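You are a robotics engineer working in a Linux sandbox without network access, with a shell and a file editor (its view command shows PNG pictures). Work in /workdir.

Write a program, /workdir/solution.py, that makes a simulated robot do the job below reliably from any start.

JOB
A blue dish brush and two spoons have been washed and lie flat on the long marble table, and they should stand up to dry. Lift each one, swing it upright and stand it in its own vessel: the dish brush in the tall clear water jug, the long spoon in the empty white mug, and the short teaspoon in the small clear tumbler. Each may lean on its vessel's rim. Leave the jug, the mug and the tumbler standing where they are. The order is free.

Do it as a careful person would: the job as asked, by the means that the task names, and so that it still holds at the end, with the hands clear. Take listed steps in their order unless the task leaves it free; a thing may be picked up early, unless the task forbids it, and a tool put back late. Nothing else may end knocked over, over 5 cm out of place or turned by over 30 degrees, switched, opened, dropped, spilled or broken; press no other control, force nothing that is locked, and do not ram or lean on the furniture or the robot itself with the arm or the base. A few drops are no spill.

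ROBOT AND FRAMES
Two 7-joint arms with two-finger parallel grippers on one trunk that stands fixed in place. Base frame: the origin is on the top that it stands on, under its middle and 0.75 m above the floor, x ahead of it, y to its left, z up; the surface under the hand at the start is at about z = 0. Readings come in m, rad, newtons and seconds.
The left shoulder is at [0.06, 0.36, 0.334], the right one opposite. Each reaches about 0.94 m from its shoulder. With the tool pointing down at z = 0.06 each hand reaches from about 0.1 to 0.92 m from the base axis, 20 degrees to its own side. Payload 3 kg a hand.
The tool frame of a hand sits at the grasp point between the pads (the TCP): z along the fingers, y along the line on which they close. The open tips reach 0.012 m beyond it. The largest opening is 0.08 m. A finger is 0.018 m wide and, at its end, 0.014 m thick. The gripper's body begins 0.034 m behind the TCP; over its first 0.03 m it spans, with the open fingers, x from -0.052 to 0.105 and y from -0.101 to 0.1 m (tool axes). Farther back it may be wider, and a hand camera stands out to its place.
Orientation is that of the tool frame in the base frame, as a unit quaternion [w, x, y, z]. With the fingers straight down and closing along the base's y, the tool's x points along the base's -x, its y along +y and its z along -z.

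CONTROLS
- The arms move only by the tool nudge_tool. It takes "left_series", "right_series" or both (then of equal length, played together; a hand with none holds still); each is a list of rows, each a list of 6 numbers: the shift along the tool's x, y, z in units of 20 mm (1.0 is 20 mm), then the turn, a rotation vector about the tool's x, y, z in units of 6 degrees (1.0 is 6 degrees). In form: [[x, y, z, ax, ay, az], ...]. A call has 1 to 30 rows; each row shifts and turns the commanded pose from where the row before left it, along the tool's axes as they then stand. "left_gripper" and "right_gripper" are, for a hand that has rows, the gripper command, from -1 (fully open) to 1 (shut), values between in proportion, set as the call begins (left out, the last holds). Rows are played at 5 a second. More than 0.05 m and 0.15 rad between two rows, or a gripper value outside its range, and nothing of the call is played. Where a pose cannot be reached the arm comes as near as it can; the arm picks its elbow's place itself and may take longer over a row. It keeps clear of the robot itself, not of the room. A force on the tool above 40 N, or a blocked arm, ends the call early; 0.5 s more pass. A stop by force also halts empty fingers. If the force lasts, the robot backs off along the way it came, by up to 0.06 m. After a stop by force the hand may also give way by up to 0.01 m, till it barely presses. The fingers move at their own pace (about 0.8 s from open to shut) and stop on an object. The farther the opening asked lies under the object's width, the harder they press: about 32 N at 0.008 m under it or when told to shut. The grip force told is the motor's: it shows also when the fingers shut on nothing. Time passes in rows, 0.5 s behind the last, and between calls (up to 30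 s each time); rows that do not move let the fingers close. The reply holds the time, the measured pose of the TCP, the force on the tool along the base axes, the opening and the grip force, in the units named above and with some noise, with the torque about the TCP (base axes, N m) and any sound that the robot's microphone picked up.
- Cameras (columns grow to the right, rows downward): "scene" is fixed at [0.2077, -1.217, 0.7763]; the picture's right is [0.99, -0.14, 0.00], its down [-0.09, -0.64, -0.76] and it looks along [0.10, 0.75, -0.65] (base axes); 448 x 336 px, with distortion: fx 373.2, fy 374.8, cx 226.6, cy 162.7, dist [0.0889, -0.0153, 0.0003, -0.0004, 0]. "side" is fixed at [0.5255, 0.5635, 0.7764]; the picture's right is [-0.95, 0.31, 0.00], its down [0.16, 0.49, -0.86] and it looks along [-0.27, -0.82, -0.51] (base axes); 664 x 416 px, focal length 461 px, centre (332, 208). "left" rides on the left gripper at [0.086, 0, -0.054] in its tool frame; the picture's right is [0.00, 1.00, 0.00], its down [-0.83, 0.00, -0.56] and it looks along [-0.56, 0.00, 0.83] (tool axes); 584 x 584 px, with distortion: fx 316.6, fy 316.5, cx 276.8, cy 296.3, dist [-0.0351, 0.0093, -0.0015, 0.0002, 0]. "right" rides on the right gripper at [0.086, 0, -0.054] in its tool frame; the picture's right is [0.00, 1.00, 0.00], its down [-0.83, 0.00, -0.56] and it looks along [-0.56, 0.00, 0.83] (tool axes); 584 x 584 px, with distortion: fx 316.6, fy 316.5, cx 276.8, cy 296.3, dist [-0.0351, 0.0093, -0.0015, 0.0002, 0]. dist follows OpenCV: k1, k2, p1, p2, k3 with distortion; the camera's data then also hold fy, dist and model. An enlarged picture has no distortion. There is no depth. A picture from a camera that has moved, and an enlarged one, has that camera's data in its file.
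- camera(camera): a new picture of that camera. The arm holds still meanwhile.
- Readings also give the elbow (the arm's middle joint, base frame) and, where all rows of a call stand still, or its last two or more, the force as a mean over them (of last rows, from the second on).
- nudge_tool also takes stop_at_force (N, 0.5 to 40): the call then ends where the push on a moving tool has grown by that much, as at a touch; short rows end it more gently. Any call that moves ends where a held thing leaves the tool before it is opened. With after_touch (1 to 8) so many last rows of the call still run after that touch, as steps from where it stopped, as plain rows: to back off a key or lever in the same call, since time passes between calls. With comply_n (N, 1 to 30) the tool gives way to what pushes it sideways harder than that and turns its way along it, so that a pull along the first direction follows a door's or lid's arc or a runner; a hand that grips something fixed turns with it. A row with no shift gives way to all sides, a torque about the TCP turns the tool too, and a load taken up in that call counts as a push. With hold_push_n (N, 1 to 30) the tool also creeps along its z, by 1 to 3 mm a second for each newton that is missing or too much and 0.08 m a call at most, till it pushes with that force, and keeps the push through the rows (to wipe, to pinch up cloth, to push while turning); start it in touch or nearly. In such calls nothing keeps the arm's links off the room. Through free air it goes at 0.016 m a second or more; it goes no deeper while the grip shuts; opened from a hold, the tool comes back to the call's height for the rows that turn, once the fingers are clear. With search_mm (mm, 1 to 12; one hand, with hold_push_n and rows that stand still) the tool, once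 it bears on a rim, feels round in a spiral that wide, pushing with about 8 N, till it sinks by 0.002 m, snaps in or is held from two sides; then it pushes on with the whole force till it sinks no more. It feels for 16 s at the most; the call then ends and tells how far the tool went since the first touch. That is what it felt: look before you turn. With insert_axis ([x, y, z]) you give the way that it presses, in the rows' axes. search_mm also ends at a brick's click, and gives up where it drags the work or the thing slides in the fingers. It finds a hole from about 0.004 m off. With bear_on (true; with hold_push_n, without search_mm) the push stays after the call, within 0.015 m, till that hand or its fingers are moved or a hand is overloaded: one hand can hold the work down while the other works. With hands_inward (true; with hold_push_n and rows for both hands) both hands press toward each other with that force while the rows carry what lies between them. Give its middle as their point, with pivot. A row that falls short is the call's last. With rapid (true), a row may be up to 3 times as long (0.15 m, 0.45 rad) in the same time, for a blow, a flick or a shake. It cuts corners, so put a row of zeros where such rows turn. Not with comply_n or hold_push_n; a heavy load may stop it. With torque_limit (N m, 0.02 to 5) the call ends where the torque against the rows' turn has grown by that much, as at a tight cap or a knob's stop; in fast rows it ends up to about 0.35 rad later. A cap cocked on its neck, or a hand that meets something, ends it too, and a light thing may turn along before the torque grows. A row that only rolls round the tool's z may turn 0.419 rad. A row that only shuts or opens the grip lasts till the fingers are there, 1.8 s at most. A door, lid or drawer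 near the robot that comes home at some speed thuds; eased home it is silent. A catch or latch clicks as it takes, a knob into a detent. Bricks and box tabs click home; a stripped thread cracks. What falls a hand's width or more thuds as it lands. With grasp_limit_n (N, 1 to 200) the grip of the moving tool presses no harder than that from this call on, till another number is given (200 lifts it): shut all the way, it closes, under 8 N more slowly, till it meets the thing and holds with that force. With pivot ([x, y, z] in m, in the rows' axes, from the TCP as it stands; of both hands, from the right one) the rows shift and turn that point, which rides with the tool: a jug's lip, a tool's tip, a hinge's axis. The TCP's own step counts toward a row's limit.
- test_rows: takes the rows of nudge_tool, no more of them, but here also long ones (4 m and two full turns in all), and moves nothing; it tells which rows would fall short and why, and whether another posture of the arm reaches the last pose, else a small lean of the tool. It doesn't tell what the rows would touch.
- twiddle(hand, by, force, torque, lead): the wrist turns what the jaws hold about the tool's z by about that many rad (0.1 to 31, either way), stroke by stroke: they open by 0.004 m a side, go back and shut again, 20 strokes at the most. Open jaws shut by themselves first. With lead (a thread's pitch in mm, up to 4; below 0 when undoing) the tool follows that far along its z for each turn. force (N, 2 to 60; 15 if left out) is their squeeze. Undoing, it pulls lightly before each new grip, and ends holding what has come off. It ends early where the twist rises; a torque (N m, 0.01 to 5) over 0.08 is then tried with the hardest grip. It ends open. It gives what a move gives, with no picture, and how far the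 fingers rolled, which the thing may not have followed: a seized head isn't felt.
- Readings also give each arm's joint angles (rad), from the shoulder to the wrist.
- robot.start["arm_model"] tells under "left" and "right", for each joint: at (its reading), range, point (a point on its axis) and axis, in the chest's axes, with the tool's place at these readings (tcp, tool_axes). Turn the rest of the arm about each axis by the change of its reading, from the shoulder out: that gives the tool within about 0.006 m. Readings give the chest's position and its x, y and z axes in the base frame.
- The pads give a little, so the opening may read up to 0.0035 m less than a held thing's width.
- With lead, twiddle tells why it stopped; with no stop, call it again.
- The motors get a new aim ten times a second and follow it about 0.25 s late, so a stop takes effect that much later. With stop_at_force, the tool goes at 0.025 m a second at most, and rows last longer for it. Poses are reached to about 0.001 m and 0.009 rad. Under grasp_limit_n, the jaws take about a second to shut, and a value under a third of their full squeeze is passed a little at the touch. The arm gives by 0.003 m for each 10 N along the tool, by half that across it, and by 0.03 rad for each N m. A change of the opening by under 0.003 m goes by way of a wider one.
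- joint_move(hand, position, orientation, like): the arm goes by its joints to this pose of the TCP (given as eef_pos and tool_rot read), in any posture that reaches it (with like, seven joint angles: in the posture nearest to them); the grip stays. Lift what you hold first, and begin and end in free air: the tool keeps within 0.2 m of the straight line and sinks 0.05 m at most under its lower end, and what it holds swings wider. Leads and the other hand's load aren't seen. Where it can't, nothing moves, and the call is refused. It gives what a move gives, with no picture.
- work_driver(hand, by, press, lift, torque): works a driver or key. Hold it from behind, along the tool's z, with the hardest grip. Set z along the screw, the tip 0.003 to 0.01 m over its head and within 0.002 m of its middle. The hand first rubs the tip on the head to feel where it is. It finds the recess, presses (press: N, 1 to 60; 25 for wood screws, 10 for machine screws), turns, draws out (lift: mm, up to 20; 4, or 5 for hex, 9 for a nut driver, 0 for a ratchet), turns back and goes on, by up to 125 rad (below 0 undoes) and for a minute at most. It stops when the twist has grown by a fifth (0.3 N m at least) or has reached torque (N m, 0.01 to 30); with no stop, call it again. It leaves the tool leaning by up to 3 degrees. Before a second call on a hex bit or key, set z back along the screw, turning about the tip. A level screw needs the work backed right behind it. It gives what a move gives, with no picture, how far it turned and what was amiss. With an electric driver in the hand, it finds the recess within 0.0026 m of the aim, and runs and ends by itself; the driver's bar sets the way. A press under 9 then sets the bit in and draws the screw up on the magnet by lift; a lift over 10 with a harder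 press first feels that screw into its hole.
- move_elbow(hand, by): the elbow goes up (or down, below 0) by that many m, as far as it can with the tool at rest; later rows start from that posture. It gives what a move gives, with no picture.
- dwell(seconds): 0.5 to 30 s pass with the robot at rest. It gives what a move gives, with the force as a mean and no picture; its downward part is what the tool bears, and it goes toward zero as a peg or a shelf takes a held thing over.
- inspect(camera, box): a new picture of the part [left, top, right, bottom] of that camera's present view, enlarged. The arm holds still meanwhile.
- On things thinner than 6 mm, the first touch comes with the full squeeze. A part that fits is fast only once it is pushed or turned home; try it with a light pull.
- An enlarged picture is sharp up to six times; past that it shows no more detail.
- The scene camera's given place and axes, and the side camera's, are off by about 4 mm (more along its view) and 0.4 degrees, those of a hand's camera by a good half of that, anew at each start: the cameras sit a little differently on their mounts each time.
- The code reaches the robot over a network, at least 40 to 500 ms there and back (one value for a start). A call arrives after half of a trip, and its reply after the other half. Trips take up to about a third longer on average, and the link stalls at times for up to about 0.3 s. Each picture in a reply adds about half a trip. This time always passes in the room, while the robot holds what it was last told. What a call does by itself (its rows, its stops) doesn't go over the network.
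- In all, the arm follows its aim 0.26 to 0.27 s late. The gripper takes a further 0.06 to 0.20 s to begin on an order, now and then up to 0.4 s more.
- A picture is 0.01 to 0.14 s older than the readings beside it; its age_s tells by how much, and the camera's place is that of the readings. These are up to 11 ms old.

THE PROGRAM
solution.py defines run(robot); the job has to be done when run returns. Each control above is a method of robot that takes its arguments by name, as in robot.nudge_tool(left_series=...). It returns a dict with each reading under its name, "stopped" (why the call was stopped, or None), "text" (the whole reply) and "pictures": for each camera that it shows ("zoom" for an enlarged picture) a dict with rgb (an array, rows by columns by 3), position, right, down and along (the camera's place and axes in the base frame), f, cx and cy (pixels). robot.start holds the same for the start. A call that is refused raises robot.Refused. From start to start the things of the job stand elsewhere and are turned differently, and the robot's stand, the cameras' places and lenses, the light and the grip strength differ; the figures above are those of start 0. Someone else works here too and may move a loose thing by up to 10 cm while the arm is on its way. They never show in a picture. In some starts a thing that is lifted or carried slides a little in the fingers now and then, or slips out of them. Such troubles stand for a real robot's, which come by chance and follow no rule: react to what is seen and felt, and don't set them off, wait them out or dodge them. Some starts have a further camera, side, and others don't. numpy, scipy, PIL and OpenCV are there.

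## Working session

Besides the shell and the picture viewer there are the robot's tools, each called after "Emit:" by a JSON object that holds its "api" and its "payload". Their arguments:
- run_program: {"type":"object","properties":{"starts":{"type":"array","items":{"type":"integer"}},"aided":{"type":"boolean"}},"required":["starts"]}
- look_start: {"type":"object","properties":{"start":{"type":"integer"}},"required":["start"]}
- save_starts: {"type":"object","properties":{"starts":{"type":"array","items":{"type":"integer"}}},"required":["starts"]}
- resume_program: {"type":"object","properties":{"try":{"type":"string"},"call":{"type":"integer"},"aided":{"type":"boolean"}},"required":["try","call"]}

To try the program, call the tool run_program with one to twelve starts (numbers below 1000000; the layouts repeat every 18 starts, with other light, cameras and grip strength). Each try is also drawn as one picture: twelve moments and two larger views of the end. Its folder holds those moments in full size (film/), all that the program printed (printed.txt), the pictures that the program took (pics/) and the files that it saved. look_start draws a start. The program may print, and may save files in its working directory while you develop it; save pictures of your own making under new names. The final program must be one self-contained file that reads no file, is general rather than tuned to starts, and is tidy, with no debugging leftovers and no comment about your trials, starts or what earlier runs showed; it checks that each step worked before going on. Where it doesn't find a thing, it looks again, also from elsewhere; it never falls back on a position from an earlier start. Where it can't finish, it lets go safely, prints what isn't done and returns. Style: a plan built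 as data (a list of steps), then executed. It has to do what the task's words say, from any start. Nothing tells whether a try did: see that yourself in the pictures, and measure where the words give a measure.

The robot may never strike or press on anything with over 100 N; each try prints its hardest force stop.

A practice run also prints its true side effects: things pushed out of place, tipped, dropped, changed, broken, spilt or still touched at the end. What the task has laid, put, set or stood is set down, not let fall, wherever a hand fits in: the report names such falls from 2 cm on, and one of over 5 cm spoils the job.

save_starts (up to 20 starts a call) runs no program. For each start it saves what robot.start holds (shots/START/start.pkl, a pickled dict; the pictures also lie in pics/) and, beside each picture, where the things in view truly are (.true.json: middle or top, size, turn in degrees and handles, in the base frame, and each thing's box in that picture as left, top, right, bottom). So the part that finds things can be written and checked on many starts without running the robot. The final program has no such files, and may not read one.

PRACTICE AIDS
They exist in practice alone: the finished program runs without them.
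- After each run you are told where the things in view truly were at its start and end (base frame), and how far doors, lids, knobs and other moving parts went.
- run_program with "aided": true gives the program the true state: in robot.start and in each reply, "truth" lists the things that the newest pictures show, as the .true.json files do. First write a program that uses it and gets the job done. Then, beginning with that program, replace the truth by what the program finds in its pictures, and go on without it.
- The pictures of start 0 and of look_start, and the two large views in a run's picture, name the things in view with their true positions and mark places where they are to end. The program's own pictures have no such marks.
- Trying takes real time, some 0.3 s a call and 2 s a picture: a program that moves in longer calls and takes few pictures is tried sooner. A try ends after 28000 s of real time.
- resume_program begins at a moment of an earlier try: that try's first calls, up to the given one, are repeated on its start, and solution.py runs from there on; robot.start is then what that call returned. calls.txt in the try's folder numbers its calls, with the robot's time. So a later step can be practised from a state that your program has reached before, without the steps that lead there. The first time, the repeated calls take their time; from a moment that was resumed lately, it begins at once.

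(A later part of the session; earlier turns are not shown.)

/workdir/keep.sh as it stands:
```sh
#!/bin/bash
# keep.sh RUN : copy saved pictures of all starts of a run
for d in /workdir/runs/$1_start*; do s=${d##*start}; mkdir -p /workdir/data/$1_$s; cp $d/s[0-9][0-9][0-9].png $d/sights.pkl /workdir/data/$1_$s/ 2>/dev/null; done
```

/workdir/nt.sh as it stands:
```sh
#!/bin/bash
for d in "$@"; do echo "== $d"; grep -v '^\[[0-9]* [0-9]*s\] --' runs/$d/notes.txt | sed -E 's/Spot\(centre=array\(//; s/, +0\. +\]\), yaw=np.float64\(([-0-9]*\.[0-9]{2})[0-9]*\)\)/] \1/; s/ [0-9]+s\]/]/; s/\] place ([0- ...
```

```bash
cd /workdir; ./keep.sh 026; ./nt.sh 026_start19 026_start20 | cut -c1-170
```

```text
== 026_start19
[25] boxes 4
[25] SETBACK there is no room to lift the teaspoon
[26] shift left spoon (0.12, 0.076, -0.0, -1.0, 0.0) skim [ 0.12 , -0.151] 3.71 7.2391
[41] width 0.008 0.0004
[46] lift right spoon (0.0, 0.036, 0.785, 1.0, 0.0) 1.7386
[66] width 0.0105 0.0003
[70] seat spoon back 0.036 pitch 0.1 x 0.0004 y -0.0001 tilt 43
[70] place 1.0853
[73] STOP joint_move stopped (right hand): the held thing left the tool; the commanded pose is now the measured one
[73] SETBACK the spoon slipped out of the fingers
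[80] drag right spoon 2.8052 [ 0.324 -0.461  0.033] [ 0.722 -0.192 -0.665] [-0.046 -0.111  0.   ]
[89] touch -0.0022
[97] shift right spoon (0.945, 0.076, -0.576, -1.0, 0.0) skim [ 0.328, -0.604] -1.43 9.1521
[114] width 0.0082 0.0001
[119] SETBACK the spoon is not where it was
[126] shift right brush (0.12, 0.099, -0.0, -1.0, 0.0) skim [ 0.194, -0.721] 0.15 11.8569
[139] width 0.0218 -0.0001
[145] lift right brush (0.0, 0.025, 0.785, 1.0, 0.0) 1.9687
[161] width 0.0236 0.0002
[165] seat brush back 0.030 pitch 0.9 x 0.0071 y -0.0002 tilt 45
[165] rake right teaspoon 8.5478 [ 0.164 -0.223  0.161] [ 0.696  0.    -0.718] [0.   0.14 0.  ]
[180] SETBACK the right hand did not get through: stopped in row 10 (right hand): the force on the tool changed by as much as was 
[193] shift right brush (0.52, 0.139, -0.0, -1.0, 0.0) HIGH [0.133, 0.103] -4.08 18.6591
[208] width 0.0171 None
[209] SETBACK the brush slipped out of the fingers
[220] SETBACK there is no room to lift the teaspoon
[221] shift right spoon (0.37, 0.076, -0.175, 1.0, 0.0) skim [ 0.36 , -0.633] -1.02 6.8618
[233] width 0.0081 0.0004
[238] SETBACK the spoon is not where it was
[245] lift right spoon (0.0, 0.036, 0.785, 1.0, 0.0) 2.5125
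[258] STOP nudge_tool stopped in row 4 (right hand): the force on the tool passed its limit at 40 N (the readings are from after t
[260] width 0.0101 0.0002
[261] STOP nudge_tool stopped in row 8 (right hand): the held thing left the tool; the commanded pose is now the measured one
[261] SETBACK the spoon slipped out of the fingers
[271] lift right spoon (0.0, 0.036, 0.785, 1.0, 0.0) 2.7717
[287] width 0.0102 0.0002
[288] STOP nudge_tool stopped in row 9 (right hand): the held thing left the tool; the commanded pose is now the measured one
[288] SETBACK the spoon slipped out of the fingers
[298] lift right spoon (1.2, 0.036, 0.785, 1.0, 0.209) 3.7651
[314] width 0.002 0.0001
[318] seat spoon back 0.041 pitch 1.1 x 0.0034 y -0.0036 tilt 98
[318] place 2.2607
[328] seat spoon back 0.041 pitch -1.9 x 0.0009 y -0.0037 tilt 99
[336] floor -0.0035
[341] SETBACK there is no room to lift the teaspoon
[342] shift left brush (1.77, 0.139, 0.175, -1.0, 0.209) skim [ 0.075, -0.132] -2.70 19.7056
[363] width 0.0171 None
[368] shift left brush (1.2, 0.032, -0.0, -1.0, 0.0) skim [ 0.11 , -0.113] -2.70 14.0922
[378] width 0.024 0.0005
[383] lift right brush (0.0, 0.025, 0.785, 1.0, 0.0) 3.2165
[402] width 0.0241 0.0002
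[406] seat brush back 0.030 pitch 0.7 x 0.0068 y -0.0004 tilt 45
[406] rake right teaspoon 9.332 [ 0.112 -0.184  0.161] [ 0.699  0.    -0.715] [0.  0.1 0. ]
[414] SETBACK the right hand did not get through: stopped in row 10 (right hand): the force on the tool changed by as much as was 
[425] SETBACK the brush is better left till there is more room
[426] SETBACK there is no room to lift the teaspoon
[427] shift right brush (0.37, 0.099, 0.175, -1.0, 0.0) HIGH [ 0.244, -0.416] -4.60 24.1781
[433] REFUSED joint_move it found no way there; nothing moved
[435] REFUSED joint_move it found no way there; nothing moved
[437] REFUSED joint_move it found no way there; nothing moved
[439] REFUSED joint_move it found no way there; nothing moved
[441] REFUSED joint_move it found no way there; nothing moved
[443] REFUSED joint_move it found no way there; nothing moved
[445] SETBACK the right arm does not keep to its way
[446] shift left brush (0.2, 0.119, -0.0, -1.0, 0.0) skim [ 0.183, -0.101] -1.55 36.8345
[470] width 0.0193 None
[475] shift left brush (0.62, 0.099, 0.349, 1.0, 0.0) HIGH [ 0.184, -0.27 ] -1.53 18.022
[490] width 0.0222 0.0002
[507] lift right brush (0.833, 0.025, 0.873, 1.0, 0.0) 4.2465
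[536] width 0.0238 0.0003
[540] seat brush back 0.030 pitch 0.4 x 0.0057 y -0.0008 tilt 40
[540] rake right teaspoon 8.7061 [ 0.104 -0.183  0.164] [ 0.536  0.455 -0.711] [0.  0.1 0. ]
[544] SETBACK the right hand did not get through: stopped in row 2 (right hand): the force on the tool changed by as much as was a
[558] SETBACK there is no room to lift the teaspoon
[559] shift left brush (2.12, 0.099, -0.0, -1.0, -0.419) skim [ 0.069, -0.165] -2.84 22.8071
[579] width 0.0 -0.0001
[579] SETBACK the fingers shut beside the brush
[588] shift left brush (0.77, 0.139, -0.175, -1.0, 0.0) HIGH [0.121, 0.098] -4.03 22.9485
[600] width 0.0125 None
[614] SETBACK the brush is not where it was
[624] lift right brush (0.0, 0.025, 0.785, 1.0, 0.0) 3.6989
[645] width 0.015 0.0002
[649] seat brush back 0.032 pitch -6.5 x 0.0100 y -0.0016 tilt 101
[649] rake right teaspoon 10.0943 [-0.071 -0.233  0.16 ] [ 0.618  0.455 -0.641] [0.   0.14 0.  ]
[685] rake right teaspoon 9.9899 [ 0.101 -0.181  0.16 ] [ 0.618  0.455 -0.641] [0.   0.14 0.  ]
[692] SETBACK the right hand did not get through: stopped in row 16 (right hand): the force on the tool changed by as much as was 
[707] shift left brush (1.17, 0.05, 0.175, -1.0, 0.0) skim [ 0.083, -0.127] 3.52 18.727
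[729] width 0.0241 0.0004
[734] shift left brush (1.17, 0.05, 0.175, -1.0, 0.0) skim [ 0.101, -0.092] -2.75 16.4071
[743] width 0.0246 0.0005
[748] lift right brush (0.0, 0.025, 0.785, 1.0, 0.0) 4.3412
[769] width 0.0238 0.0002
[773] seat brush back 0.030 pitch 0.3 x 0.0067 y -0.0004 tilt 45
[773] rake right teaspoon 9.8854 [ 0.119 -0.189  0.164] [ 0.539 -0.455 -0.709] [0.  0.1 0. ]
[778] SETBACK the right hand did not get through: stopped in row 14 (right hand): the force on the tool changed by as much as was 
[790] SETBACK there is no room to lift the teaspoon
[791] SETBACK there is no room to lift the teaspoon
[792] SETBACK there is no room to lift the teaspoon
[793] SETBACK there is no room to lift the teaspoon
[794] SETBACK there is no room to lift the teaspoon
== 026_start20
[32] boxes 2
[32] SETBACK there is no room to lift the teaspoon
[33] shift left spoon (0.12, 0.076, 0.0, 1.0, 0.0) skim [0.014, 0.138] -0.03 18.7934
[51] width 0.0076 0.0003
[56] lift left spoon (0.0, 0.036, 0.785, 1.0, 0.0) 3.3814
[72] width 0.0105 0.0003
[76] seat spoon back 0.036 pitch -0.1 x 0.0009 y -0.0010 tilt 44
[76] place 1.5474
[81] seat spoon back 0.038 pitch -0.4 x -0.0003 y -0.0018 tilt 89
[89] floor -0.0031
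[94] SETBACK there is no room to lift the teaspoon
[95] SETBACK the brush is better left till there is more room
[96] SETBACK there is no room to lift the teaspoon
[97] shift left brush (0.945, 0.099, 0.576, 1.0, 0.0) HIGH [-0.119,  0.525] 4.25 31.691
[108] width 0.0222 0.0002
[120] REFUSED joint_move it found no way there; nothing moved
[122] REFUSED joint_move it found no way there; nothing moved
[124] REFUSED joint_move it found no way there; nothing moved
[126] REFUSED joint_move it found no way there; nothing moved
[128] REFUSED joint_move it found no way there; nothing moved
[130] REFUSED joint_move it found no way there; nothing moved
[132] SETBACK the left arm does not keep to its way
[133] REFUSED joint_move it found no way there; nothing moved
[135] REFUSED joint_move it found no way there; nothing moved
[137] REFUSED joint_move it found no way there; nothing moved
[139] REFUSED joint_move it found no way there; nothing moved
[141] REFUSED joint_move it found no way there; nothing moved
[143] REFUSED joint_move it found no way there; nothing moved
[145] SETBACK the left arm does not keep to its way
[146] REFUSED joint_move it found no way there; nothing moved
[148] REFUSED joint_move it found no way there; nothing moved
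[150] REFUSED joint_move it found no way there; nothing moved
[152] REFUSED joint_move it found no way there; nothing moved
[154] REFUSED joint_move it found no way there; nothing moved
[156] REFUSED joint_move it found no way there; nothing moved
[158] SETBACK the left arm does not keep to its way
[159] REFUSED joint_move it found no way there; nothing moved
[161] REFUSED joint_move it found no way there; nothing moved
[163] REFUSED joint_move it found no way there; nothing moved
[165] REFUSED joint_move it found no way there; nothing moved
[167] REFUSED joint_move it found no way there; nothing moved
[169] REFUSED joint_move it found no way there; nothing moved
[171] SETBACK the left arm does not keep to its way
[171] SETBACK there is no room for the hand over the water jug
[172] REFUSED joint_move it found no way there; nothing moved
[174] REFUSED joint_move it found no way there; nothing moved
[176] REFUSED joint_move it found no way there; nothing moved
[178] REFUSED joint_move it found no way there; nothing moved
[180] REFUSED joint_move it found no way there; nothing moved
[182] REFUSED joint_move it found no way there; nothing moved
[184] SETBACK the left arm does not keep to its way
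[185] REFUSED joint_move it found no way there; nothing moved
[187] REFUSED joint_move it found no way there; nothing moved
[189] REFUSED joint_move it found no way there; nothing moved
[191] REFUSED joint_move it found no way there; nothing moved
[193] REFUSED joint_move it found no way there; nothing moved
[195] REFUSED joint_move it found no way there; nothing moved
[197] SETBACK the left arm does not keep to its way
[198] REFUSED joint_move it found no way there; nothing moved
[200] REFUSED joint_move it found no way there; nothing moved
[202] REFUSED joint_move it found no way there; nothing moved
[204] REFUSED joint_move it found no way there; nothing moved
[206] REFUSED joint_move it found no way there; nothing moved
[208] REFUSED joint_move it found no way there; nothing moved
[210] SETBACK the left arm does not keep to its way
[210] SETBACK there is no room for the hand over the water jug
[211] REFUSED joint_move it found no way there; nothing moved
[213] REFUSED joint_move it found no way there; nothing moved
[215] REFUSED joint_move it found no way there; nothing moved
[217] REFUSED joint_move it found no way there; nothing moved
[219] REFUSED joint_move it found no way there; nothing moved
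[221] REFUSED joint_move it found no way there; nothing moved
[223] SETBACK the left arm does not keep to its way
[224] REFUSED joint_move it found no way there; nothing moved
[226] REFUSED joint_move it found no way there; nothing moved
[228] REFUSED joint_move it found no way there; nothing moved
[230] REFUSED joint_move it found no way there; nothing moved
[232] REFUSED joint_move it found no way there; nothing moved
[234] REFUSED joint_move it found no way there; nothing moved
[236] SETBACK the left arm does not keep to its way
[237] REFUSED joint_move it found no way there; nothing moved
[239] REFUSED joint_move it found no way there; nothing moved
[241] REFUSED joint_move it found no way there; nothing moved
[243] REFUSED joint_move it found no way there; nothing moved
[245] REFUSED joint_move it found no way there; nothing moved
[247] REFUSED joint_move it found no way there; nothing moved
[249] SETBACK the left arm does not keep to its way
[249] SETBACK there is no room for the hand over the water jug
[250] REFUSED joint_move it found no way there; nothing moved
[252] REFUSED joint_move it found no way there; nothing moved
[254] REFUSED joint_move it found no way there; nothing moved
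[256] REFUSED joint_move it found no way there; nothing moved
[258] REFUSED joint_move it found no way there; nothing moved
[260] REFUSED joint_move it found no way there; nothing moved
[262] SETBACK the left arm does not keep to its way
[263] REFUSED joint_move it found no way there; nothing moved
[265] REFUSED joint_move it found no way there; nothing moved
[267] REFUSED joint_move it found no way there; nothing moved
[269] REFUSED joint_move it found no way there; nothing moved
[271] REFUSED joint_move it found no way there; nothing moved
[273] REFUSED joint_move it found no way there; nothing moved
[275] SETBACK the left arm does not keep to its way
[276] REFUSED joint_move it found no way there; nothing moved
[278] REFUSED joint_move it found no way there; nothing moved
[280] REFUSED joint_move it found no way there; nothing moved
[282] REFUSED joint_move it found no way there; nothing moved
[284] REFUSED joint_move it found no way there; nothing moved
[286] REFUSED joint_move it found no way there; nothing moved
[288] SETBACK the left arm does not keep to its way
[288] SETBACK there is no room for the hand over the water jug
[289] REFUSED joint_move it found no way there; nothing moved
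[291] REFUSED joint_move it found no way there; nothing moved
[293] REFUSED joint_move it found no way there; nothing moved
[295] REFUSED joint_move it found no way there; nothing moved
[297] REFUSED joint_move it found no way there; nothing moved
[299] REFUSED joint_move it found no way there; nothing moved
[301] SETBACK the left arm does not keep to its way
[302] REFUSED joint_move it found no way there; nothing moved
[304] REFUSED joint_move it found no way there; nothing moved
[306] REFUSED joint_move it found no way there; nothing moved
[308] REFUSED joint_move it found no way there; nothing moved
[310] REFUSED joint_move it found no way there; nothing moved
[312] REFUSED joint_move it found no way there; nothing moved
[314] SETBACK the left arm does not keep to its way
[315] REFUSED joint_move it found no way there; nothing moved
[317] REFUSED joint_move it found no way there; nothing moved
[319] REFUSED joint_move it found no way there; nothing moved
[321] REFUSED joint_move it found no way there; nothing moved
[323] REFUSED joint_move it found no way there; nothing moved
[325] REFUSED joint_move it found no way there; nothing moved
[327] SETBACK the left arm does not keep to its way
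[327] SETBACK there is no room for the hand over the water jug
[328] REFUSED joint_move it found no way there; nothing moved
[330] REFUSED joint_move it found no way there; nothing moved
[332] REFUSED joint_move it found no way there; nothing moved
[334] REFUSED joint_move it found no way there; nothing moved
[336] REFUSED joint_move it found no way there; nothing moved
[338] REFUSED joint_move it found no way there; nothing moved
[340] SETBACK the left arm does not keep to its way
[341] REFUSED joint_move it found no way there; nothing moved
[343] REFUSED joint_move it found no way there; nothing moved
[345] REFUSED joint_move it found no way there; nothing moved
[347] REFUSED joint_move it found no way there; nothing moved
[349] REFUSED joint_move it found no way there; nothing moved
[351] REFUSED joint_move it found no way there; nothing moved
[353] SETBACK the left arm does not keep to its way
[354] REFUSED joint_move it found no way there; nothing moved
[356] REFUSED joint_move it found no way there; nothing moved
[358] REFUSED joint_move it found no way there; nothing moved
[360] REFUSED joint_move it found no way there; nothing moved
[362] REFUSED joint_move it found no way there; nothing moved
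[364] REFUSED joint_move it found no way there; nothing moved
[366] SETBACK the left arm does not keep to its way
[366] SETBACK there is no room for the hand over the water jug
[367] REFUSED joint_move it found no way there; nothing moved
[369] REFUSED joint_move it found no way there; nothing moved
[371] REFUSED joint_move it found no way there; nothing moved
[373] REFUSED joint_move it found no way there; nothing moved
[375] REFUSED joint_move it found no way there; nothing moved
[377] REFUSED joint_move it found no way there; nothing moved
[379] SETBACK the left arm does not keep to its way
[380] REFUSED joint_move it found no way there; nothing moved
[382] REFUSED joint_move it found no way there; nothing moved
[384] REFUSED joint_move it found no way there; nothing moved
[386] REFUSED joint_move it found no way there; nothing moved
[388] REFUSED joint_move it found no way there; nothing moved
[390] REFUSED joint_move it found no way there; nothing moved
[392] SETBACK the left arm does not keep to its way
[393] REFUSED joint_move it found no way there; nothing moved
[395] REFUSED joint_move it found no way there; nothing moved
[397] REFUSED joint_move it found no way there; nothing moved
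[399] REFUSED joint_move it found no way there; nothing moved
[401] REFUSED joint_move it found no way there; nothing moved
[403] REFUSED joint_move it found no way there; nothing moved
[405] SETBACK the left arm does not keep to its way
[405] SETBACK there is no room for the hand over the water jug
[406] REFUSED joint_move it found no way there; nothing moved
[408] REFUSED joint_move it found no way there; nothing moved
[410] REFUSED joint_move it found no way there; nothing moved
[412] REFUSED joint_move it found no way there; nothing moved
[414] REFUSED joint_move it found no way there; nothing moved
[416] REFUSED joint_move it found no way there; nothing moved
[418] SETBACK the left arm does not keep to its way
[419] REFUSED joint_move it found no way there; nothing moved
[421] REFUSED joint_move it found no way there; nothing moved
[423] REFUSED joint_move it found no way there; nothing moved
[425] REFUSED joint_move it found no way there; nothing moved
[427] REFUSED joint_move it found no way there; nothing moved
[429] REFUSED joint_move it found no way there; nothing moved
[431] SETBACK the left arm does not keep to its way
[432] REFUSED joint_move it found no way there; nothing moved
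[434] REFUSED joint_move it found no way there; nothing moved
[436] REFUSED joint_move it found no way there; nothing moved
[438] REFUSED joint_move it found no way there; nothing moved
[440] REFUSED joint_move it found no way there; nothing moved
[442] REFUSED joint_move it found no way there; nothing moved
[444] SETBACK the left arm does not keep to its way
[444] SETBACK there is no room for the hand over the water jug
[445] REFUSED joint_move it found no way there; nothing moved
[447] REFUSED joint_move it found no way there; nothing moved
[449] REFUSED joint_move it found no way there; nothing moved
[451] REFUSED joint_move it found no way there; nothing moved
[453] REFUSED joint_move it found no way there; nothing moved
[455] REFUSED joint_move it found no way there; nothing moved
[457] SETBACK the left arm does not keep to its way
[458] REFUSED joint_move it found no way there; nothing moved
[460] REFUSED joint_move it found no way there; nothing moved
[462] REFUSED joint_move it found no way there; nothing moved
[464] REFUSED joint_move it found no way there; nothing moved
[466] REFUSED joint_move it found no way there; nothing moved
[468] REFUSED joint_move it found no way there; nothing moved
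[470] SETBACK the left arm does not keep to its way
[471] REFUSED joint_move it found no way there; nothing moved
[473] REFUSED joint_move it found no way there; nothing moved
[475] REFUSED joint_move it found no way there; nothing moved
[477] REFUSED joint_move it found no way there; nothing moved
[479] REFUSED joint_move it found no way there; nothing moved
[481] REFUSED joint_move it found no way there; nothing moved
[483] SETBACK the left arm does not keep to its way
[483] SETBACK there is no room for the hand over the tumbler
[484] REFUSED joint_move it found no way there; nothing moved
[486] REFUSED joint_move it found no way there; nothing moved
[488] REFUSED joint_move it found no way there; nothing moved
[490] REFUSED joint_move it found no way there; nothing moved
[492] REFUSED joint_move it found no way there; nothing moved
[494] REFUSED joint_move it found no way there; nothing moved
[496] SETBACK the left arm does not keep to its way
[497] REFUSED joint_move it found no way there; nothing moved
[499] REFUSED joint_move it found no way there; nothing moved
[501] REFUSED joint_move it found no way there; nothing moved
[503] REFUSED joint_move it found no way there; nothing moved
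[505] REFUSED joint_move it found no way there; nothing moved
[507] REFUSED joint_move it found no way there; nothing moved
[509] SETBACK the left arm does not keep to its way
[510] REFUSED joint_move it found no way there; nothing moved
[512] REFUSED joint_move it found no way there; nothing moved
[514] REFUSED joint_move it found no way there; nothing moved
[516] REFUSED joint_move it found no way there; nothing moved
[518] REFUSED joint_move it found no way there; nothing moved
[520] REFUSED joint_move it found no way there; nothing moved
[522] SETBACK the left arm does not keep to its way
[522] SETBACK there is no room for the hand over the tumbler
[523] REFUSED joint_move it found no way there; nothing moved
[525] REFUSED joint_move it found no way there; nothing moved
[527] REFUSED joint_move it found no way there; nothing moved
[529] REFUSED joint_move it found no way there; nothing moved
[531] REFUSED joint_move it found no way there; nothing moved
[533] REFUSED joint_move it found no way there; nothing moved
[535] SETBACK the left arm does not keep to its way
[536] REFUSED joint_move it found no way there; nothing moved
[538] REFUSED joint_move it found no way there; nothing moved
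[540] REFUSED joint_move it found no way there; nothing moved
[542] REFUSED joint_move it found no way there; nothing moved
[544] REFUSED joint_move it found no way there; nothing moved
[546] REFUSED joint_move it found no way there; nothing moved
[548] SETBACK the left arm does not keep to its way
[549] REFUSED joint_move it found no way there; nothing moved
[551] REFUSED joint_move it found no way there; nothing moved
[553] REFUSED joint_move it found no way there; nothing moved
[555] REFUSED joint_move it found no way there; nothing moved
[557] REFUSED joint_move it found no way there; nothing moved
[559] REFUSED joint_move it found no way there; nothing moved
[561] SETBACK the left arm does not keep to its way
[561] SETBACK there is no room for the hand over the tumbler
[562] REFUSED joint_move it found no way there; nothing moved
[564] REFUSED joint_move it found no way there; nothing moved
[566] REFUSED joint_move it found no way there; nothing moved
[568] REFUSED joint_move it found no way there; nothing moved
[570] REFUSED joint_move it found no way there; nothing moved
[572] REFUSED joint_move it found no way there; nothing moved
[574] SETBACK the left arm does not keep to its way
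[575] REFUSED joint_move it found no way there; nothing moved
[577] REFUSED joint_move it found no way there; nothing moved
[579] REFUSED joint_move it found no way there; nothing moved
[581] REFUSED joint_move it found no way there; nothing moved
[583] REFUSED joint_move it found no way there; nothing moved
[585] REFUSED joint_move it found no way there; nothing moved
[587] SETBACK the left arm does not keep to its way
[588] REFUSED joint_move it found no way there; nothing moved
[590] REFUSED joint_move it found no way there; nothing moved
[592] REFUSED joint_move it found no way there; nothing moved
[594] REFUSED joint_move it found no way there; nothing moved
[596] REFUSED joint_move it found no way there; nothing moved
[598] REFUSED joint_move it found no way there; nothing moved
[600] SETBACK the left arm does not keep to its way
[600] SETBACK there is no room for the hand over the tumbler
[601] REFUSED joint_move it found no way there; nothing moved
[603] REFUSED joint_move it found no way there; nothing moved
[605] REFUSED joint_move it found no way there; nothing moved
[607] REFUSED joint_move it found no way there; nothing moved
[609] REFUSED joint_move it found no way there; nothing moved
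[611] REFUSED joint_move it found no way there; nothing moved
[613] SETBACK the left arm does not keep to its way
[614] REFUSED joint_move it found no way there; nothing moved
[616] REFUSED joint_move it found no way there; nothing moved
[618] REFUSED joint_move it found no way there; nothing moved
[620] REFUSED joint_move it found no way there; nothing moved
[622] REFUSED joint_move it found no way there; nothing moved
[624] REFUSED joint_move it found no way there; nothing moved
[626] SETBACK the left arm does not keep to its way
[627] REFUSED joint_move it found no way there; nothing moved
[629] REFUSED joint_move it found no way there; nothing moved
[631] REFUSED joint_move it found no way there; nothing moved
[633] REFUSED joint_move it found no way there; nothing moved
[635] REFUSED joint_move it found no way there; nothing moved
[637] REFUSED joint_move it found no way there; nothing moved
[639] SETBACK the left arm does not keep to its way
[639] SETBACK there is no room for the hand over the tumbler
[640] REFUSED joint_move it found no way there; nothing moved
[642] REFUSED joint_move it found no way there; nothing moved
[644] REFUSED joint_move it found no way there; nothing moved
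[646] REFUSED joint_move it found no way there; nothing moved
[648] REFUSED joint_move it found no way there; nothing moved
[650] REFUSED joint_move it found no way there; nothing moved
[652] SETBACK the left arm does not keep to its way
[653] REFUSED joint_move it found no way there; nothing moved
[655] REFUSED joint_move it found no way there; nothing moved
[657] REFUSED joint_move it found no way there; nothing moved
[659] REFUSED joint_move it found no way there; nothing moved
[661] REFUSED joint_move it found no way there; nothing moved
[663] REFUSED joint_move it found no way there; nothing moved
[665] SETBACK the left arm does not keep to its way
[666] REFUSED joint_move it found no way there; nothing moved
[668] REFUSED joint_move it found no way there; nothing moved
[670] REFUSED joint_move it found no way there; nothing moved
[672] REFUSED joint_move it found no way there; nothing moved
[674] REFUSED joint_move it found no way there; nothing moved
[676] REFUSED joint_move it found no way there; nothing moved
[678] SETBACK the left arm does not keep to its way
[678] SETBACK there is no room for the hand over the tumbler
[679] REFUSED joint_move it found no way there; nothing moved
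[681] REFUSED joint_move it found no way there; nothing moved
[683] REFUSED joint_move it found no way there; nothing moved
[685] REFUSED joint_move it found no way there; nothing moved
[687] REFUSED joint_move it found no way there; nothing moved
[689] REFUSED joint_move it found no way there; nothing moved
[691] SETBACK the left arm does not keep to its way
[692] REFUSED joint_move it found no way there; nothing moved
[694] REFUSED joint_move it found no way there; nothing moved
[696] REFUSED joint_move it found no way there; nothing moved
[698] REFUSED joint_move it found no way there; nothing moved
[700] REFUSED joint_move it found no way there; nothing moved
[702] REFUSED joint_move it found no way there; nothing moved
[704] SETBACK the left arm does not keep to its way
[705] REFUSED joint_move it found no way there; nothing moved
[707] REFUSED joint_move it found no way there; nothing moved
[709] REFUSED joint_move it found no way there; nothing moved
[711] REFUSED joint_move it found no way there; nothing moved
[713] REFUSED joint_move it found no way there; nothing moved
[715] REFUSED joint_move it found no way there; nothing moved
[717] SETBACK the left arm does not keep to its way
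[717] SETBACK there is no room for the hand over the tumbler
[718] REFUSED joint_move it found no way there; nothing moved
[720] REFUSED joint_move it found no way there; nothing moved
[722] REFUSED joint_move it found no way there; nothing moved
[724] REFUSED joint_move it found no way there; nothing moved
[726] REFUSED joint_move it found no way there; nothing moved
[728] REFUSED joint_move it found no way there; nothing moved
[730] SETBACK the left arm does not keep to its way
[731] REFUSED joint_move it found no way there; nothing moved
[733] REFUSED joint_move it found no way there; nothing moved
[735] REFUSED joint_move it found no way there; nothing moved
[737] REFUSED joint_move it found no way there; nothing moved
[739] REFUSED joint_move it found no way there; nothing moved
[741] REFUSED joint_move it found no way there; nothing moved
[743] SETBACK the left arm does not keep to its way
[744] REFUSED joint_move it found no way there; nothing moved
[746] REFUSED joint_move it found no way there; nothing moved
[748] REFUSED joint_move it found no way there; nothing moved
[750] REFUSED joint_move it found no way there; nothing moved
[752] REFUSED joint_move it found no way there; nothing moved
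[754] REFUSED joint_move it found no way there; nothing moved
[756] SETBACK the left arm does not keep to its way
```

```bash
cd /workdir; ./nt.sh 026_start26 026_start28 026_start33 | cut -c1-170
```

```text
== 026_start26
[23] boxes 3
[23] shift left teaspoon (1.42, 0.028, 0.349, 1.0, 0.0) skim [ 0.123, -0.086] 3.54 8.5101
[38] width 0.0077 0.0004
[43] lift right teaspoon (0.0, 0.028, 0.785, 1.0, 0.0) 1.2304
[54] SETBACK the teaspoon is not where it was
[62] shift left teaspoon (0.12, 0.056, -0.0, -1.0, 0.0) HIGH [ 0.203, -0.112] -1.72 12.4245
[77] width 0.0061 0.0004
[85] SETBACK the teaspoon is not where it was
[93] shift right spoon (0.12, 0.076, 0.0, 1.0, 0.0) skim [0.263, 0.208] 0.66 5.9522
[111] width 0.0079 0.0004
[116] lift right spoon (0.0, 0.036, 0.785, 1.0, 0.0) 1.3933
[129] width 0.0102 0.0003
[130] STOP nudge_tool stopped in row 8 (right hand): the held thing left the tool; the commanded pose is now the measured one
[130] SETBACK the spoon slipped out of the fingers
[141] lift right spoon (0.0, 0.036, 0.785, 1.0, 0.0) 1.9283
[156] width 0.0101 0.0002
[157] STOP nudge_tool stopped in row 8 (right hand): the held thing left the tool; the commanded pose is now the measured one
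[157] SETBACK the spoon slipped out of the fingers
[166] shift right brush (0.37, 0.099, -0.175, -1.0, 0.0) skim [ 0.308, -0.362] -2.65 7.9981
[181] width 0.0221 0.0003
[186] lift right brush (0.0, 0.025, 0.785, 1.0, 0.0) 2.209
[203] width 0.0239 0.0002
[207] seat brush back 0.030 pitch 0.7 x 0.0062 y -0.0005 tilt 45
[207] place 2.7359
[211] seat brush back 0.030 pitch -0.2 x 0.0015 y -0.0001 tilt 96
[218] floor -0.0003
[223] lift right teaspoon (1.2, 0.028, 0.785, 1.0, -0.209) 4.2806
[237] width 0.0019 -0.0
[241] seat teaspoon back 0.027 pitch 48.7 x 0.0004 y -0.0031 tilt 92
[241] place 2.7468
[247] seat teaspoon back 0.026 pitch 48.6 x -0.0007 y -0.0030 tilt 99
[255] floor -0.0034
[260] lift right spoon (0.0, 0.036, 0.785, 1.0, 0.0) 2.4332
[277] width 0.0104 0.0002
[278] STOP nudge_tool stopped in row 9 (right hand): the held thing left the tool; the commanded pose is now the measured one
[278] SETBACK the spoon slipped out of the fingers
[289] lift right spoon (0.0, 0.036, 0.785, 1.0, 0.0) 1.6192
[303] width 0.0102 0.0001
[304] STOP nudge_tool stopped in row 8 (right hand): the held thing left the tool; the commanded pose is now the measured one
[304] SETBACK the spoon slipped out of the fingers
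[313] lift right spoon (1.0, 0.036, 0.681, 1.0, 0.0) 2.7672
[326] width 0.0096 0.0004
[327] STOP nudge_tool stopped in row 9 (right hand): the held thing left the tool; the commanded pose is now the measured one
[327] SETBACK the spoon slipped out of the fingers
[335] lift right spoon (1.0, 0.036, 0.681, 1.0, 0.0) 2.7788
[348] width 0.0102 0.0003
[349] STOP nudge_tool stopped in row 9 (right hand): the held thing left the tool; the commanded pose is now the measured one
[349] SETBACK the spoon slipped out of the fingers
[358] lift right spoon (0.0, 0.036, 0.785, 1.0, 0.0) 2.5842
[371] width 0.0102 0.0001
[372] STOP nudge_tool stopped in row 9 (right hand): the held thing left the tool; the commanded pose is now the measured one
[372] SETBACK the spoon slipped out of the fingers
[382] lift right spoon (2.2, 0.036, 0.681, 1.0, 0.209) 4.438
[397] width 0.0101 0.0002
[398] STOP nudge_tool stopped in row 4 (right hand): the held thing left the tool; the commanded pose is now the measured one
[398] SETBACK the spoon slipped out of the fingers
[409] lift right spoon (1.0, 0.036, 0.681, 1.0, 0.0) 3.4267
[423] width 0.0101 0.0004
[427] seat spoon back 0.035 pitch -0.0 x 0.0013 y -0.0016 tilt 49
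[427] place 3.0686
[436] seat spoon back 0.035 pitch 0.7 x -0.0008 y -0.0024 tilt 95
[444] STOP nudge_tool stopped in row 3 (right hand): the held thing left the tool; the commanded pose is now the measured one
[444] SETBACK the spoon slipped out of the fingers
[451] SETBACK there is no room to lift the spoon
== 026_start28
[35] boxes 2
[35] SETBACK the teaspoon is better left till there is more room
[36] SETBACK the spoon is better left till there is more room
[37] shift right brush (2.605, 0.015, 0.785, 1.0, 0.0) skim [ 0.061, -0.167] -0.06 9.1153
[54] width 0.0234 0.0002
[59] lift right brush (0.0, 0.025, 0.785, 1.0, 0.0) 1.6624
[67] SETBACK the right arm does not keep to its way
[68] lift right brush (0.0, 0.025, 0.785, 1.0, 0.0) 2.5782
[85] width 0.024 0.0002
[86] STOP nudge_tool stopped in row 16 (right hand): the held thing left the tool; the commanded pose is now the measured one
[86] SETBACK the brush slipped out of the fingers
[94] shift left teaspoon (0.52, 0.078, 0.0, 1.0, 0.0) HIGH [-0.112,  0.17 ] 0.62 34.3599
[123] STOP nudge_tool stopped in row 5 (left hand): the force on the tool passed its limit at 40 N (the readings are from after th
[125] width 0.0048 0.0006
[126] SETBACK the teaspoon slipped out of the fingers
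[134] shift left spoon (0.37, 0.076, 0.175, -1.0, 0.0) HIGH [-0.087,  0.496] 4.38 33.7765
[153] width 0.0079 0.0003
[168] shift left spoon (1.645, 0.057, 0.785, 1.0, 0.0) skim [0.012, 0.633] -1.46 13.9517
[187] width 0.0095 -0.0
[192] lift left spoon (0.0, 0.036, 0.785, 1.0, 0.0) 0.4434
[203] width 0.0106 0.0002
[207] seat spoon back 0.036 pitch 0.0 x 0.0002 y -0.0015 tilt 44
[207] place 2.825
[211] STOP joint_move stopped (left hand): the held thing left the tool; the commanded pose is now the measured one
[211] SETBACK the spoon slipped out of the fingers
[216] lift right brush (0.0, 0.025, 0.785, 1.0, 0.0) 2.4606
[235] width 0.0238 0.0002
[236] STOP nudge_tool stopped in row 15 (right hand): the held thing left the tool; the commanded pose is now the measured one
[236] SETBACK the brush slipped out of the fingers
[244] shift right brush (2.305, 0.015, 0.576, 1.0, 0.0) skim [ 0.064, -0.167] -0.10 7.4653
[252] SETBACK the right arm does not keep to its way
[253] shift right brush (2.605, 0.015, 0.785, 1.0, 0.0) skim [ 0.064, -0.167] -0.10 10.1848
[267] width 0.0234 0.0001
[272] lift right brush (0.0, 0.025, 0.785, 1.0, 0.0) 1.7789
[284] width 0.0237 0.0003
[285] STOP nudge_tool stopped in row 12 (right hand): the held thing left the tool; the commanded pose is now the measured one
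[285] SETBACK the brush slipped out of the fingers
[291] lift right brush (0.0, 0.025, 0.785, 1.0, 0.0) 1.8516
[303] width 0.0237 0.0002
[307] seat brush back 0.031 pitch 0.1 x 0.0071 y -0.0006 tilt 45
[307] place 4.3488
[311] STOP joint_move stopped (right hand): the held thing left the tool; the commanded pose is now the measured one
[311] SETBACK the brush slipped out of the fingers
[317] shift left teaspoon (1.02, 0.078, -0.349, 1.0, 0.0) HIGH [-0.057,  0.146] -0.27 30.1723
[346] width 0.0048 0.0003
[362] shift left teaspoon (1.245, 0.056, 0.785, 1.0, 0.0) skim [0.012, 0.191] 0.64 16.0741
[376] width 0.0055 0.0005
[381] lift left teaspoon (0.0, 0.028, 0.785, 1.0, 0.0) 2.0763
[392] width 0.0071 0.0002
[393] STOP nudge_tool stopped in row 9 (left hand): the held thing left the tool; the commanded pose is now the measured one
[393] SETBACK the teaspoon slipped out of the fingers
[402] lift left teaspoon (0.0, 0.028, 0.785, 1.0, 0.0) 2.6072
[411] SETBACK the left arm does not keep to its way
[412] lift left teaspoon (0.0, 0.028, 0.785, 1.0, 0.0) 3.3996
[428] width 0.0069 0.0001
[430] STOP nudge_tool stopped in row 3 (left hand): the held thing left the tool; the commanded pose is now the measured one
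[430] SETBACK the teaspoon slipped out of the fingers
[444] shift left teaspoon (2.245, 0.056, 0.785, 1.0, -0.209) skim [0.014, 0.176] 0.33 14.3319
[460] width 0.0059 0.0003
[465] lift left teaspoon (0.0, 0.028, 0.785, 1.0, 0.0) 1.7519
[476] width 0.0083 0.0002
[480] seat teaspoon back 0.030 pitch 45.0 x 0.0021 y 0.0007 tilt 176
[480] place 2.0418
[481] REFUSED joint_move it found no way there; nothing moved
[482] TEST left hand would fall short: row 3, 4, 5 (row 3: the arm would meet the robot's body; short by 0.027 m and 0.07 rad; ano
[482] SETBACK the left hand did not get through: it found no way
[496] SETBACK there is no room to lift the spoon
[497] shift right brush (2.045, 0.05, 0.785, 1.0, 0.0) skim [ 0.036, -0.163] -0.13 12.7401
[516] width 0.0215 0.0003
[521] lift right brush (0.0, 0.025, 0.785, 1.0, 0.0) 1.7421
[533] width 0.0205 -0.0
[534] STOP nudge_tool stopped in row 15 (right hand): the held thing left the tool; the commanded pose is now the measured one
[534] SETBACK the brush slipped out of the fingers
[541] shift right brush (2.605, 0.015, 0.785, 1.0, 0.0) skim [ 0.046, -0.179] -0.13 9.1277
[552] width 0.0216 0.0003
[557] lift right brush (0.0, 0.025, 0.785, 1.0, 0.0) 2.3617
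[568] width 0.0204 0.0003
[569] STOP nudge_tool stopped in row 13 (right hand): the held thing left the tool; the commanded pose is now the measured one
[569] SETBACK the brush slipped out of the fingers
[575] shift right brush (2.02, 0.074, -0.349, -1.0, 0.209) skim [ 0.063, -0.136] 0.06 11.6338
[585] TEST right hand would fall short: row 6 (row 6: the arm would meet the robot's body; short by 0.006 m and 0.0 rad; another p
[585] SETBACK the right hand cannot follow its way
[586] shift right brush (0.45, 0.119, 0.175, -1.0, 0.0) skim [ 0.063, -0.136] 0.06 13.5832
[606] width 0.0135 None
[611] SETBACK the brush is not where it was
[625] lift left teaspoon (0.0, 0.028, 0.785, 1.0, 0.0) 2.6871
[648] width 0.0086 -0.0
[649] STOP nudge_tool stopped in row 10 (left hand): the held thing left the tool; the commanded pose is now the measured one
[649] SETBACK the teaspoon slipped out of the fingers
[657] lift left teaspoon (0.0, 0.028, 0.785, 1.0, 0.0) 1.727
[670] width 0.0084 0.0003
[674] seat teaspoon back 0.034 pitch 0.9 x -0.0033 y -0.0000 tilt 138
[674] place 3.1348
[684] seat teaspoon back 0.033 pitch 3.3 x 0.0001 y 0.0009 tilt 94
[692] floor -0.002
[697] SETBACK there is no room to lift the spoon
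[698] SETBACK there is no room to lift the spoon
[699] SETBACK there is no room to lift the spoon
[700] SETBACK there is no room to lift the spoon
[701] SETBACK there is no room to lift the spoon
[702] SETBACK there is no room to lift the spoon
[703] SETBACK there is no room to lift the spoon
== 026_start33
[25] boxes 4
[25] shift left teaspoon (0.12, 0.056, 0.0, 1.0, 0.0) skim [ 0.183, -0.101] -1.90 8.05
[42] width 0.0059 0.0004
[47] lift right teaspoon (0.0, 0.028, 0.785, 1.0, 0.0) 1.2909
[70] width 0.0072 0.0002
[74] seat teaspoon back 0.028 pitch 2.8 x -0.0010 y 0.0003 tilt 43
[74] place 3.8297
[80] seat teaspoon back 0.029 pitch -0.7 x 0.0011 y -0.0004 tilt 81
[88] floor -0.0038
[93] shift left spoon (0.45, 0.091, 0.175, -1.0, 0.0) skim [ 0.145, -0.152] 4.08 9.8252
[111] width 0.0064 0.0001
[114] STOP nudge_tool stopped in row 1 (left hand): the force on the tool passed its limit at 40 N (the readings are from after th
[116] lift right spoon (0.0, 0.036, 0.785, 1.0, 0.0) 1.7645
[134] width 0.0104 0.0001
[138] seat spoon back 0.035 pitch 0.8 x -0.0002 y -0.0001 tilt 44
[138] place 1.185
[144] seat spoon back 0.036 pitch 0.5 x 0.0003 y -0.0005 tilt 89
[152] floor -0.0033
[157] shift right brush (2.45, 0.119, -0.175, 1.0, 0.419) HIGH [ 0.129, -0.586] -5.79 21.427
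[173] width 0.0199 None
[175] SETBACK the brush slipped out of the fingers
[185] shift right brush (1.025, 0.119, 0.576, 1.0, 0.0) skim [ 0.175, -0.52 ] -4.67 11.9654
[189] REFUSED joint_move it found no way there; nothing moved
[191] REFUSED joint_move it found no way there; nothing moved
[193] REFUSED joint_move it found no way there; nothing moved
[195] REFUSED joint_move it found no way there; nothing moved
[197] REFUSED joint_move it found no way there; nothing moved
[199] REFUSED joint_move it found no way there; nothing moved
[201] SETBACK the right arm does not keep to its way
[202] shift right brush (0.92, 0.05, -0.0, -1.0, 0.0) skim [ 0.135, -0.571] -5.55 13.8143
[215] width 0.0152 0.0004
[221] lift right brush (0.0, 0.025, 0.785, 1.0, 0.0) 2.4858
[239] width 0.0149 0.0003
[243] seat brush back 0.031 pitch -4.7 x 0.0092 y 0.0025 tilt 98
[243] place 2.4434
[249] seat brush back 0.032 pitch -5.5 x 0.0010 y 0.0028 tilt 96
[257] floor 0.0033
```

```bash
cd /workdir; cat > nt.sh <<'EOF'
#!/bin/bash
# nt.sh RUN_startN ... : compact notes (max 70 lines each; N=.. to change)
for d in "$@"; do echo "== $d"; grep -v '^\[[0-9]* [0-9]*s\] --' runs/$d/notes.txt | grep -v REFUSED | sed -E 's/Spot\(centre=array\(//; s/, +0\. +\]\), yaw=np.float64\(([-0-9]*\.[0-9]{2})[0-9]*\)\)/] \1/; s/ [0-9]+s\]/]/; s/\] place ([0-9.]*) .*/] place \1/; s/dish brush/brush/; s/stopped (in row [0-9]+ )?\((left|right) hand\): /\1/; s/; the commanded.*//; s/SETBACK/!!/' | awk '{k=$0; sub(/^\[[0-9]*\] /,"",k); if(k!=p)print; p=k}' | cut -c1-110 | head -${N:-70}; done
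EOF
cat rl.py; python3 rl.py 026_start26 127 131 spoon | cut -c1-260; python3 rl.py 026_start28 83 87 "dish brush" | cut -c1-260
```

```text
import json,sys,numpy as np
np.set_printoptions(precision=3,suppress=True,linewidth=220)
d,a,b=sys.argv[1],int(sys.argv[2]),int(sys.argv[3]); names=sys.argv[4:]
for l in open(f'runs/{d}/log.jsonl'):
    e=json.loads(l)
    if not a<=e['n']<=b: continue
    if 'refused' in e: print(e['n'],e['call'],'REFUSED',e['refused']); continue
    r=e['reply']; kw=e['kw']
    arm=kw.get('hand') or kw.get('camera') or ('left' if 'left_series' in kw else 'right')
    s=f"{e['n']} {e['call'][:6]} {arm[0]} "
    if arm+'_series' in kw: s+=f"rows {len(kw[arm+'_series'])} g {kw.get(arm+'_gripper')} f {kw.get('stop_at_force')} "
    if arm+'_eef_pos' in r: s+=f"t {r['time']} p {np.array(r[arm+'_eef_pos'])} w {r[arm+'_grip_width']} ff {r[arm+'_finger_force']} F {r[arm+'_force']} q {np.round(r[arm+'_joint angles'],2).tolist() if '-q' in names else ''}"
    if r.get('stopped'): s+=' STOP '+r['stopped'][:70]
    for k in r:
        if 'sound' in k or 'heard' in k: s+=f' {k}={r[k]}'
    print(s)
    for t in r.get('truth',[]):
        if t['name'] in names: print('      ',t['name'],t['centre'],'yaw',t['yaw'],'tilt',t['tilt'],{k:v for k,v in t.items() if k not in('name','centre','yaw','tilt','handles','box','size')} or '')
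127 nudge_ r rows 5 g None f 3 t 204.1 p [0.217 0.17  0.015] w 0.0359 ff 0.0 F [-1.0, -0.4, 0.5] q  STOP stopped in row 5 (right hand): the force on the tool changed by as muc
       spoon [0.265, 0.204, 0.009] yaw 36.0 tilt 17 {'foot_top_z': [-0.006, 0.024]}
128 camera r 
       spoon [0.265, 0.204, 0.009] yaw 36.0 tilt 17 {'foot_top_z': [-0.006, 0.024]}
129 nudge_ r rows 3 g 1.0 f None t 206.0 p [0.217 0.171 0.015] w 0.0102 ff 29.3 F [-0.4, -0.4, 0.2] q 
       spoon [0.265, 0.204, 0.009] yaw 37.0 tilt 17 {'foot_top_z': [-0.006, 0.024]}
130 nudge_ r rows 11 g None f None t 208.2 p [0.218 0.168 0.07 ] w 0.0 ff 22.7 F [-0.5, -0.8, -0.1] q  STOP stopped in row 8 (right hand): the held thing left the tool; the comma
       spoon [0.255, 0.2, 0.009] yaw 34.0 tilt 17 {'foot_top_z': [-0.006, 0.024]}
131 nudge_ r rows 3 g 0.4 f None t 209.8 p [0.218 0.168 0.069] w 0.024 ff 0.1 F [-0.2, 0.2, -0.2] q 
       spoon [0.255, 0.2, 0.009] yaw 34.0 tilt 17 {'foot_top_z': [-0.006, 0.024]}
83 nudge_ r rows 5 g None f 3 t 183.2 p [-0.041 -0.159  0.015] w 0.0463 ff 0.0 F [0.1, -0.2, 1.6] q  STOP stopped in row 5 (right hand): the force on the tool changed by as muc
       dish brush [0.058, -0.166, 0.02] yaw -4.0 tilt 0 {'foot_top_z': [0.0, 0.039]}
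84 camera r 
       dish brush [0.058, -0.166, 0.02] yaw -4.0 tilt 0 {'foot_top_z': [0.0, 0.039]}
85 nudge_ r rows 3 g 1.0 f None t 186.1 p [-0.041 -0.159  0.015] w 0.024 ff 28.0 F [-0.6, -0.6, -0.4] q 
       dish brush [0.057, -0.166, 0.02] yaw -4.0 tilt 0 {'foot_top_z': [0.0, 0.039]}
86 nudge_ r rows 16 g None f None t 190.0 p [-0.041 -0.16   0.136] w 0.0056 ff 0.1 F [0.5, -0.3, 1.1] q  STOP stopped in row 16 (right hand): the held thing left the tool; the comm
       dish brush [0.038, -0.171, 0.02] yaw -5.0 tilt 0 {'foot_top_z': [0.0, 0.039]}
87 nudge_ r rows 3 g 0.26 f None t 192.0 p [-0.041 -0.16   0.137] w 0.0303 ff 0.1 F [0.2, 0.4, -0.3] q 
       dish brush [0.038, -0.171, 0.02] yaw -5.0 tilt 0 {'foot_top_z': [0.0, 0.039]}
```

```bash
cd /workdir; for s in 29 31 32; do grep -c slipped runs/026_start$s/notes.txt; done; python3 - <<'EOF'
import json,glob
for d in sorted(glob.glob('runs/02[3-6]_start*')):
    try: L=[json.loads(l) for l in open(d+'/log.jsonl')]
    except: continue
    out=[]; mx=0
    for e in L:
        r=e.get('reply')
        if not r: continue
        for a in ('left','right'): mx=max(mx,r.get(a+'_finger_force',0))
        if e['call']=='nudge_tool' and e['kw'].get('grasp_limit_n',200)<100:
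            a='left' if 'left_series' in e['kw'] else 'right'
            out.append('%d:%.1f%s'%(e['kw']['grasp_limit_n'],r[a+'_finger_force'],'X' if r['stopped'] else ''))
    print(d[5:],'max %.0f'%mx,' '.join(out))
EOF
```

```text
1
4
1
023_start18 max 40 3:5.4 6:7.5 6:8.2
023_start21 max 43 6:8.0 6:0.0X 3:6.4 6:7.3 6:6.7 6:6.6
023_start22 max 26 3:4.3 6:6.6 6:0.0 6:6.3 6:6.3
023_start23 max 39 3:5.1 6:9.0 6:8.1
024_start19 max 26 5:19.3X 6:6.3 5:6.3 2:3.0
024_start24 max 37 2:3.6 5:6.7 6:7.3
024_start25 max 21 2:1.5 5:5.7 6:7.1
024_start27 max 35 5:5.7 6:0.2X 2:4.1 6:6.7
026_start19 max 26 5:6.8 6:6.3 5:0.0X 5:0.0X 5:5.9 6:6.6 6:6.1 6:5.4 6:6.5
026_start20 max 27 5:5.2
026_start26 max 30 5:22.7X 5:22.7X 6:7.6 2:3.3 5:22.0X 5:0.1X 5:23.0X 5:22.7X 5:0.1X 5:0.1X 5:5.9
026_start28 max 29 6:0.1X 5:5.6 6:0.1X 6:0.1X 6:7.7 2:1.9X 2:2.0 2:2.9 6:0.1X 6:0.2X 2:0.1X 2:3.1
026_start29 max 45 2:4.9 6:7.0 2:5.2 5:5.3
026_start31 max 37 2:4.5 5:17.5X 5:20.5X 6:7.9 5:16.5X 5:28.0X 5:7.1
026_start32 max 35 5:6.0 2:3.9 6:0.0X 6:7.3
026_start33 max 43 2:4.3 5:7.0 6:6.5
```

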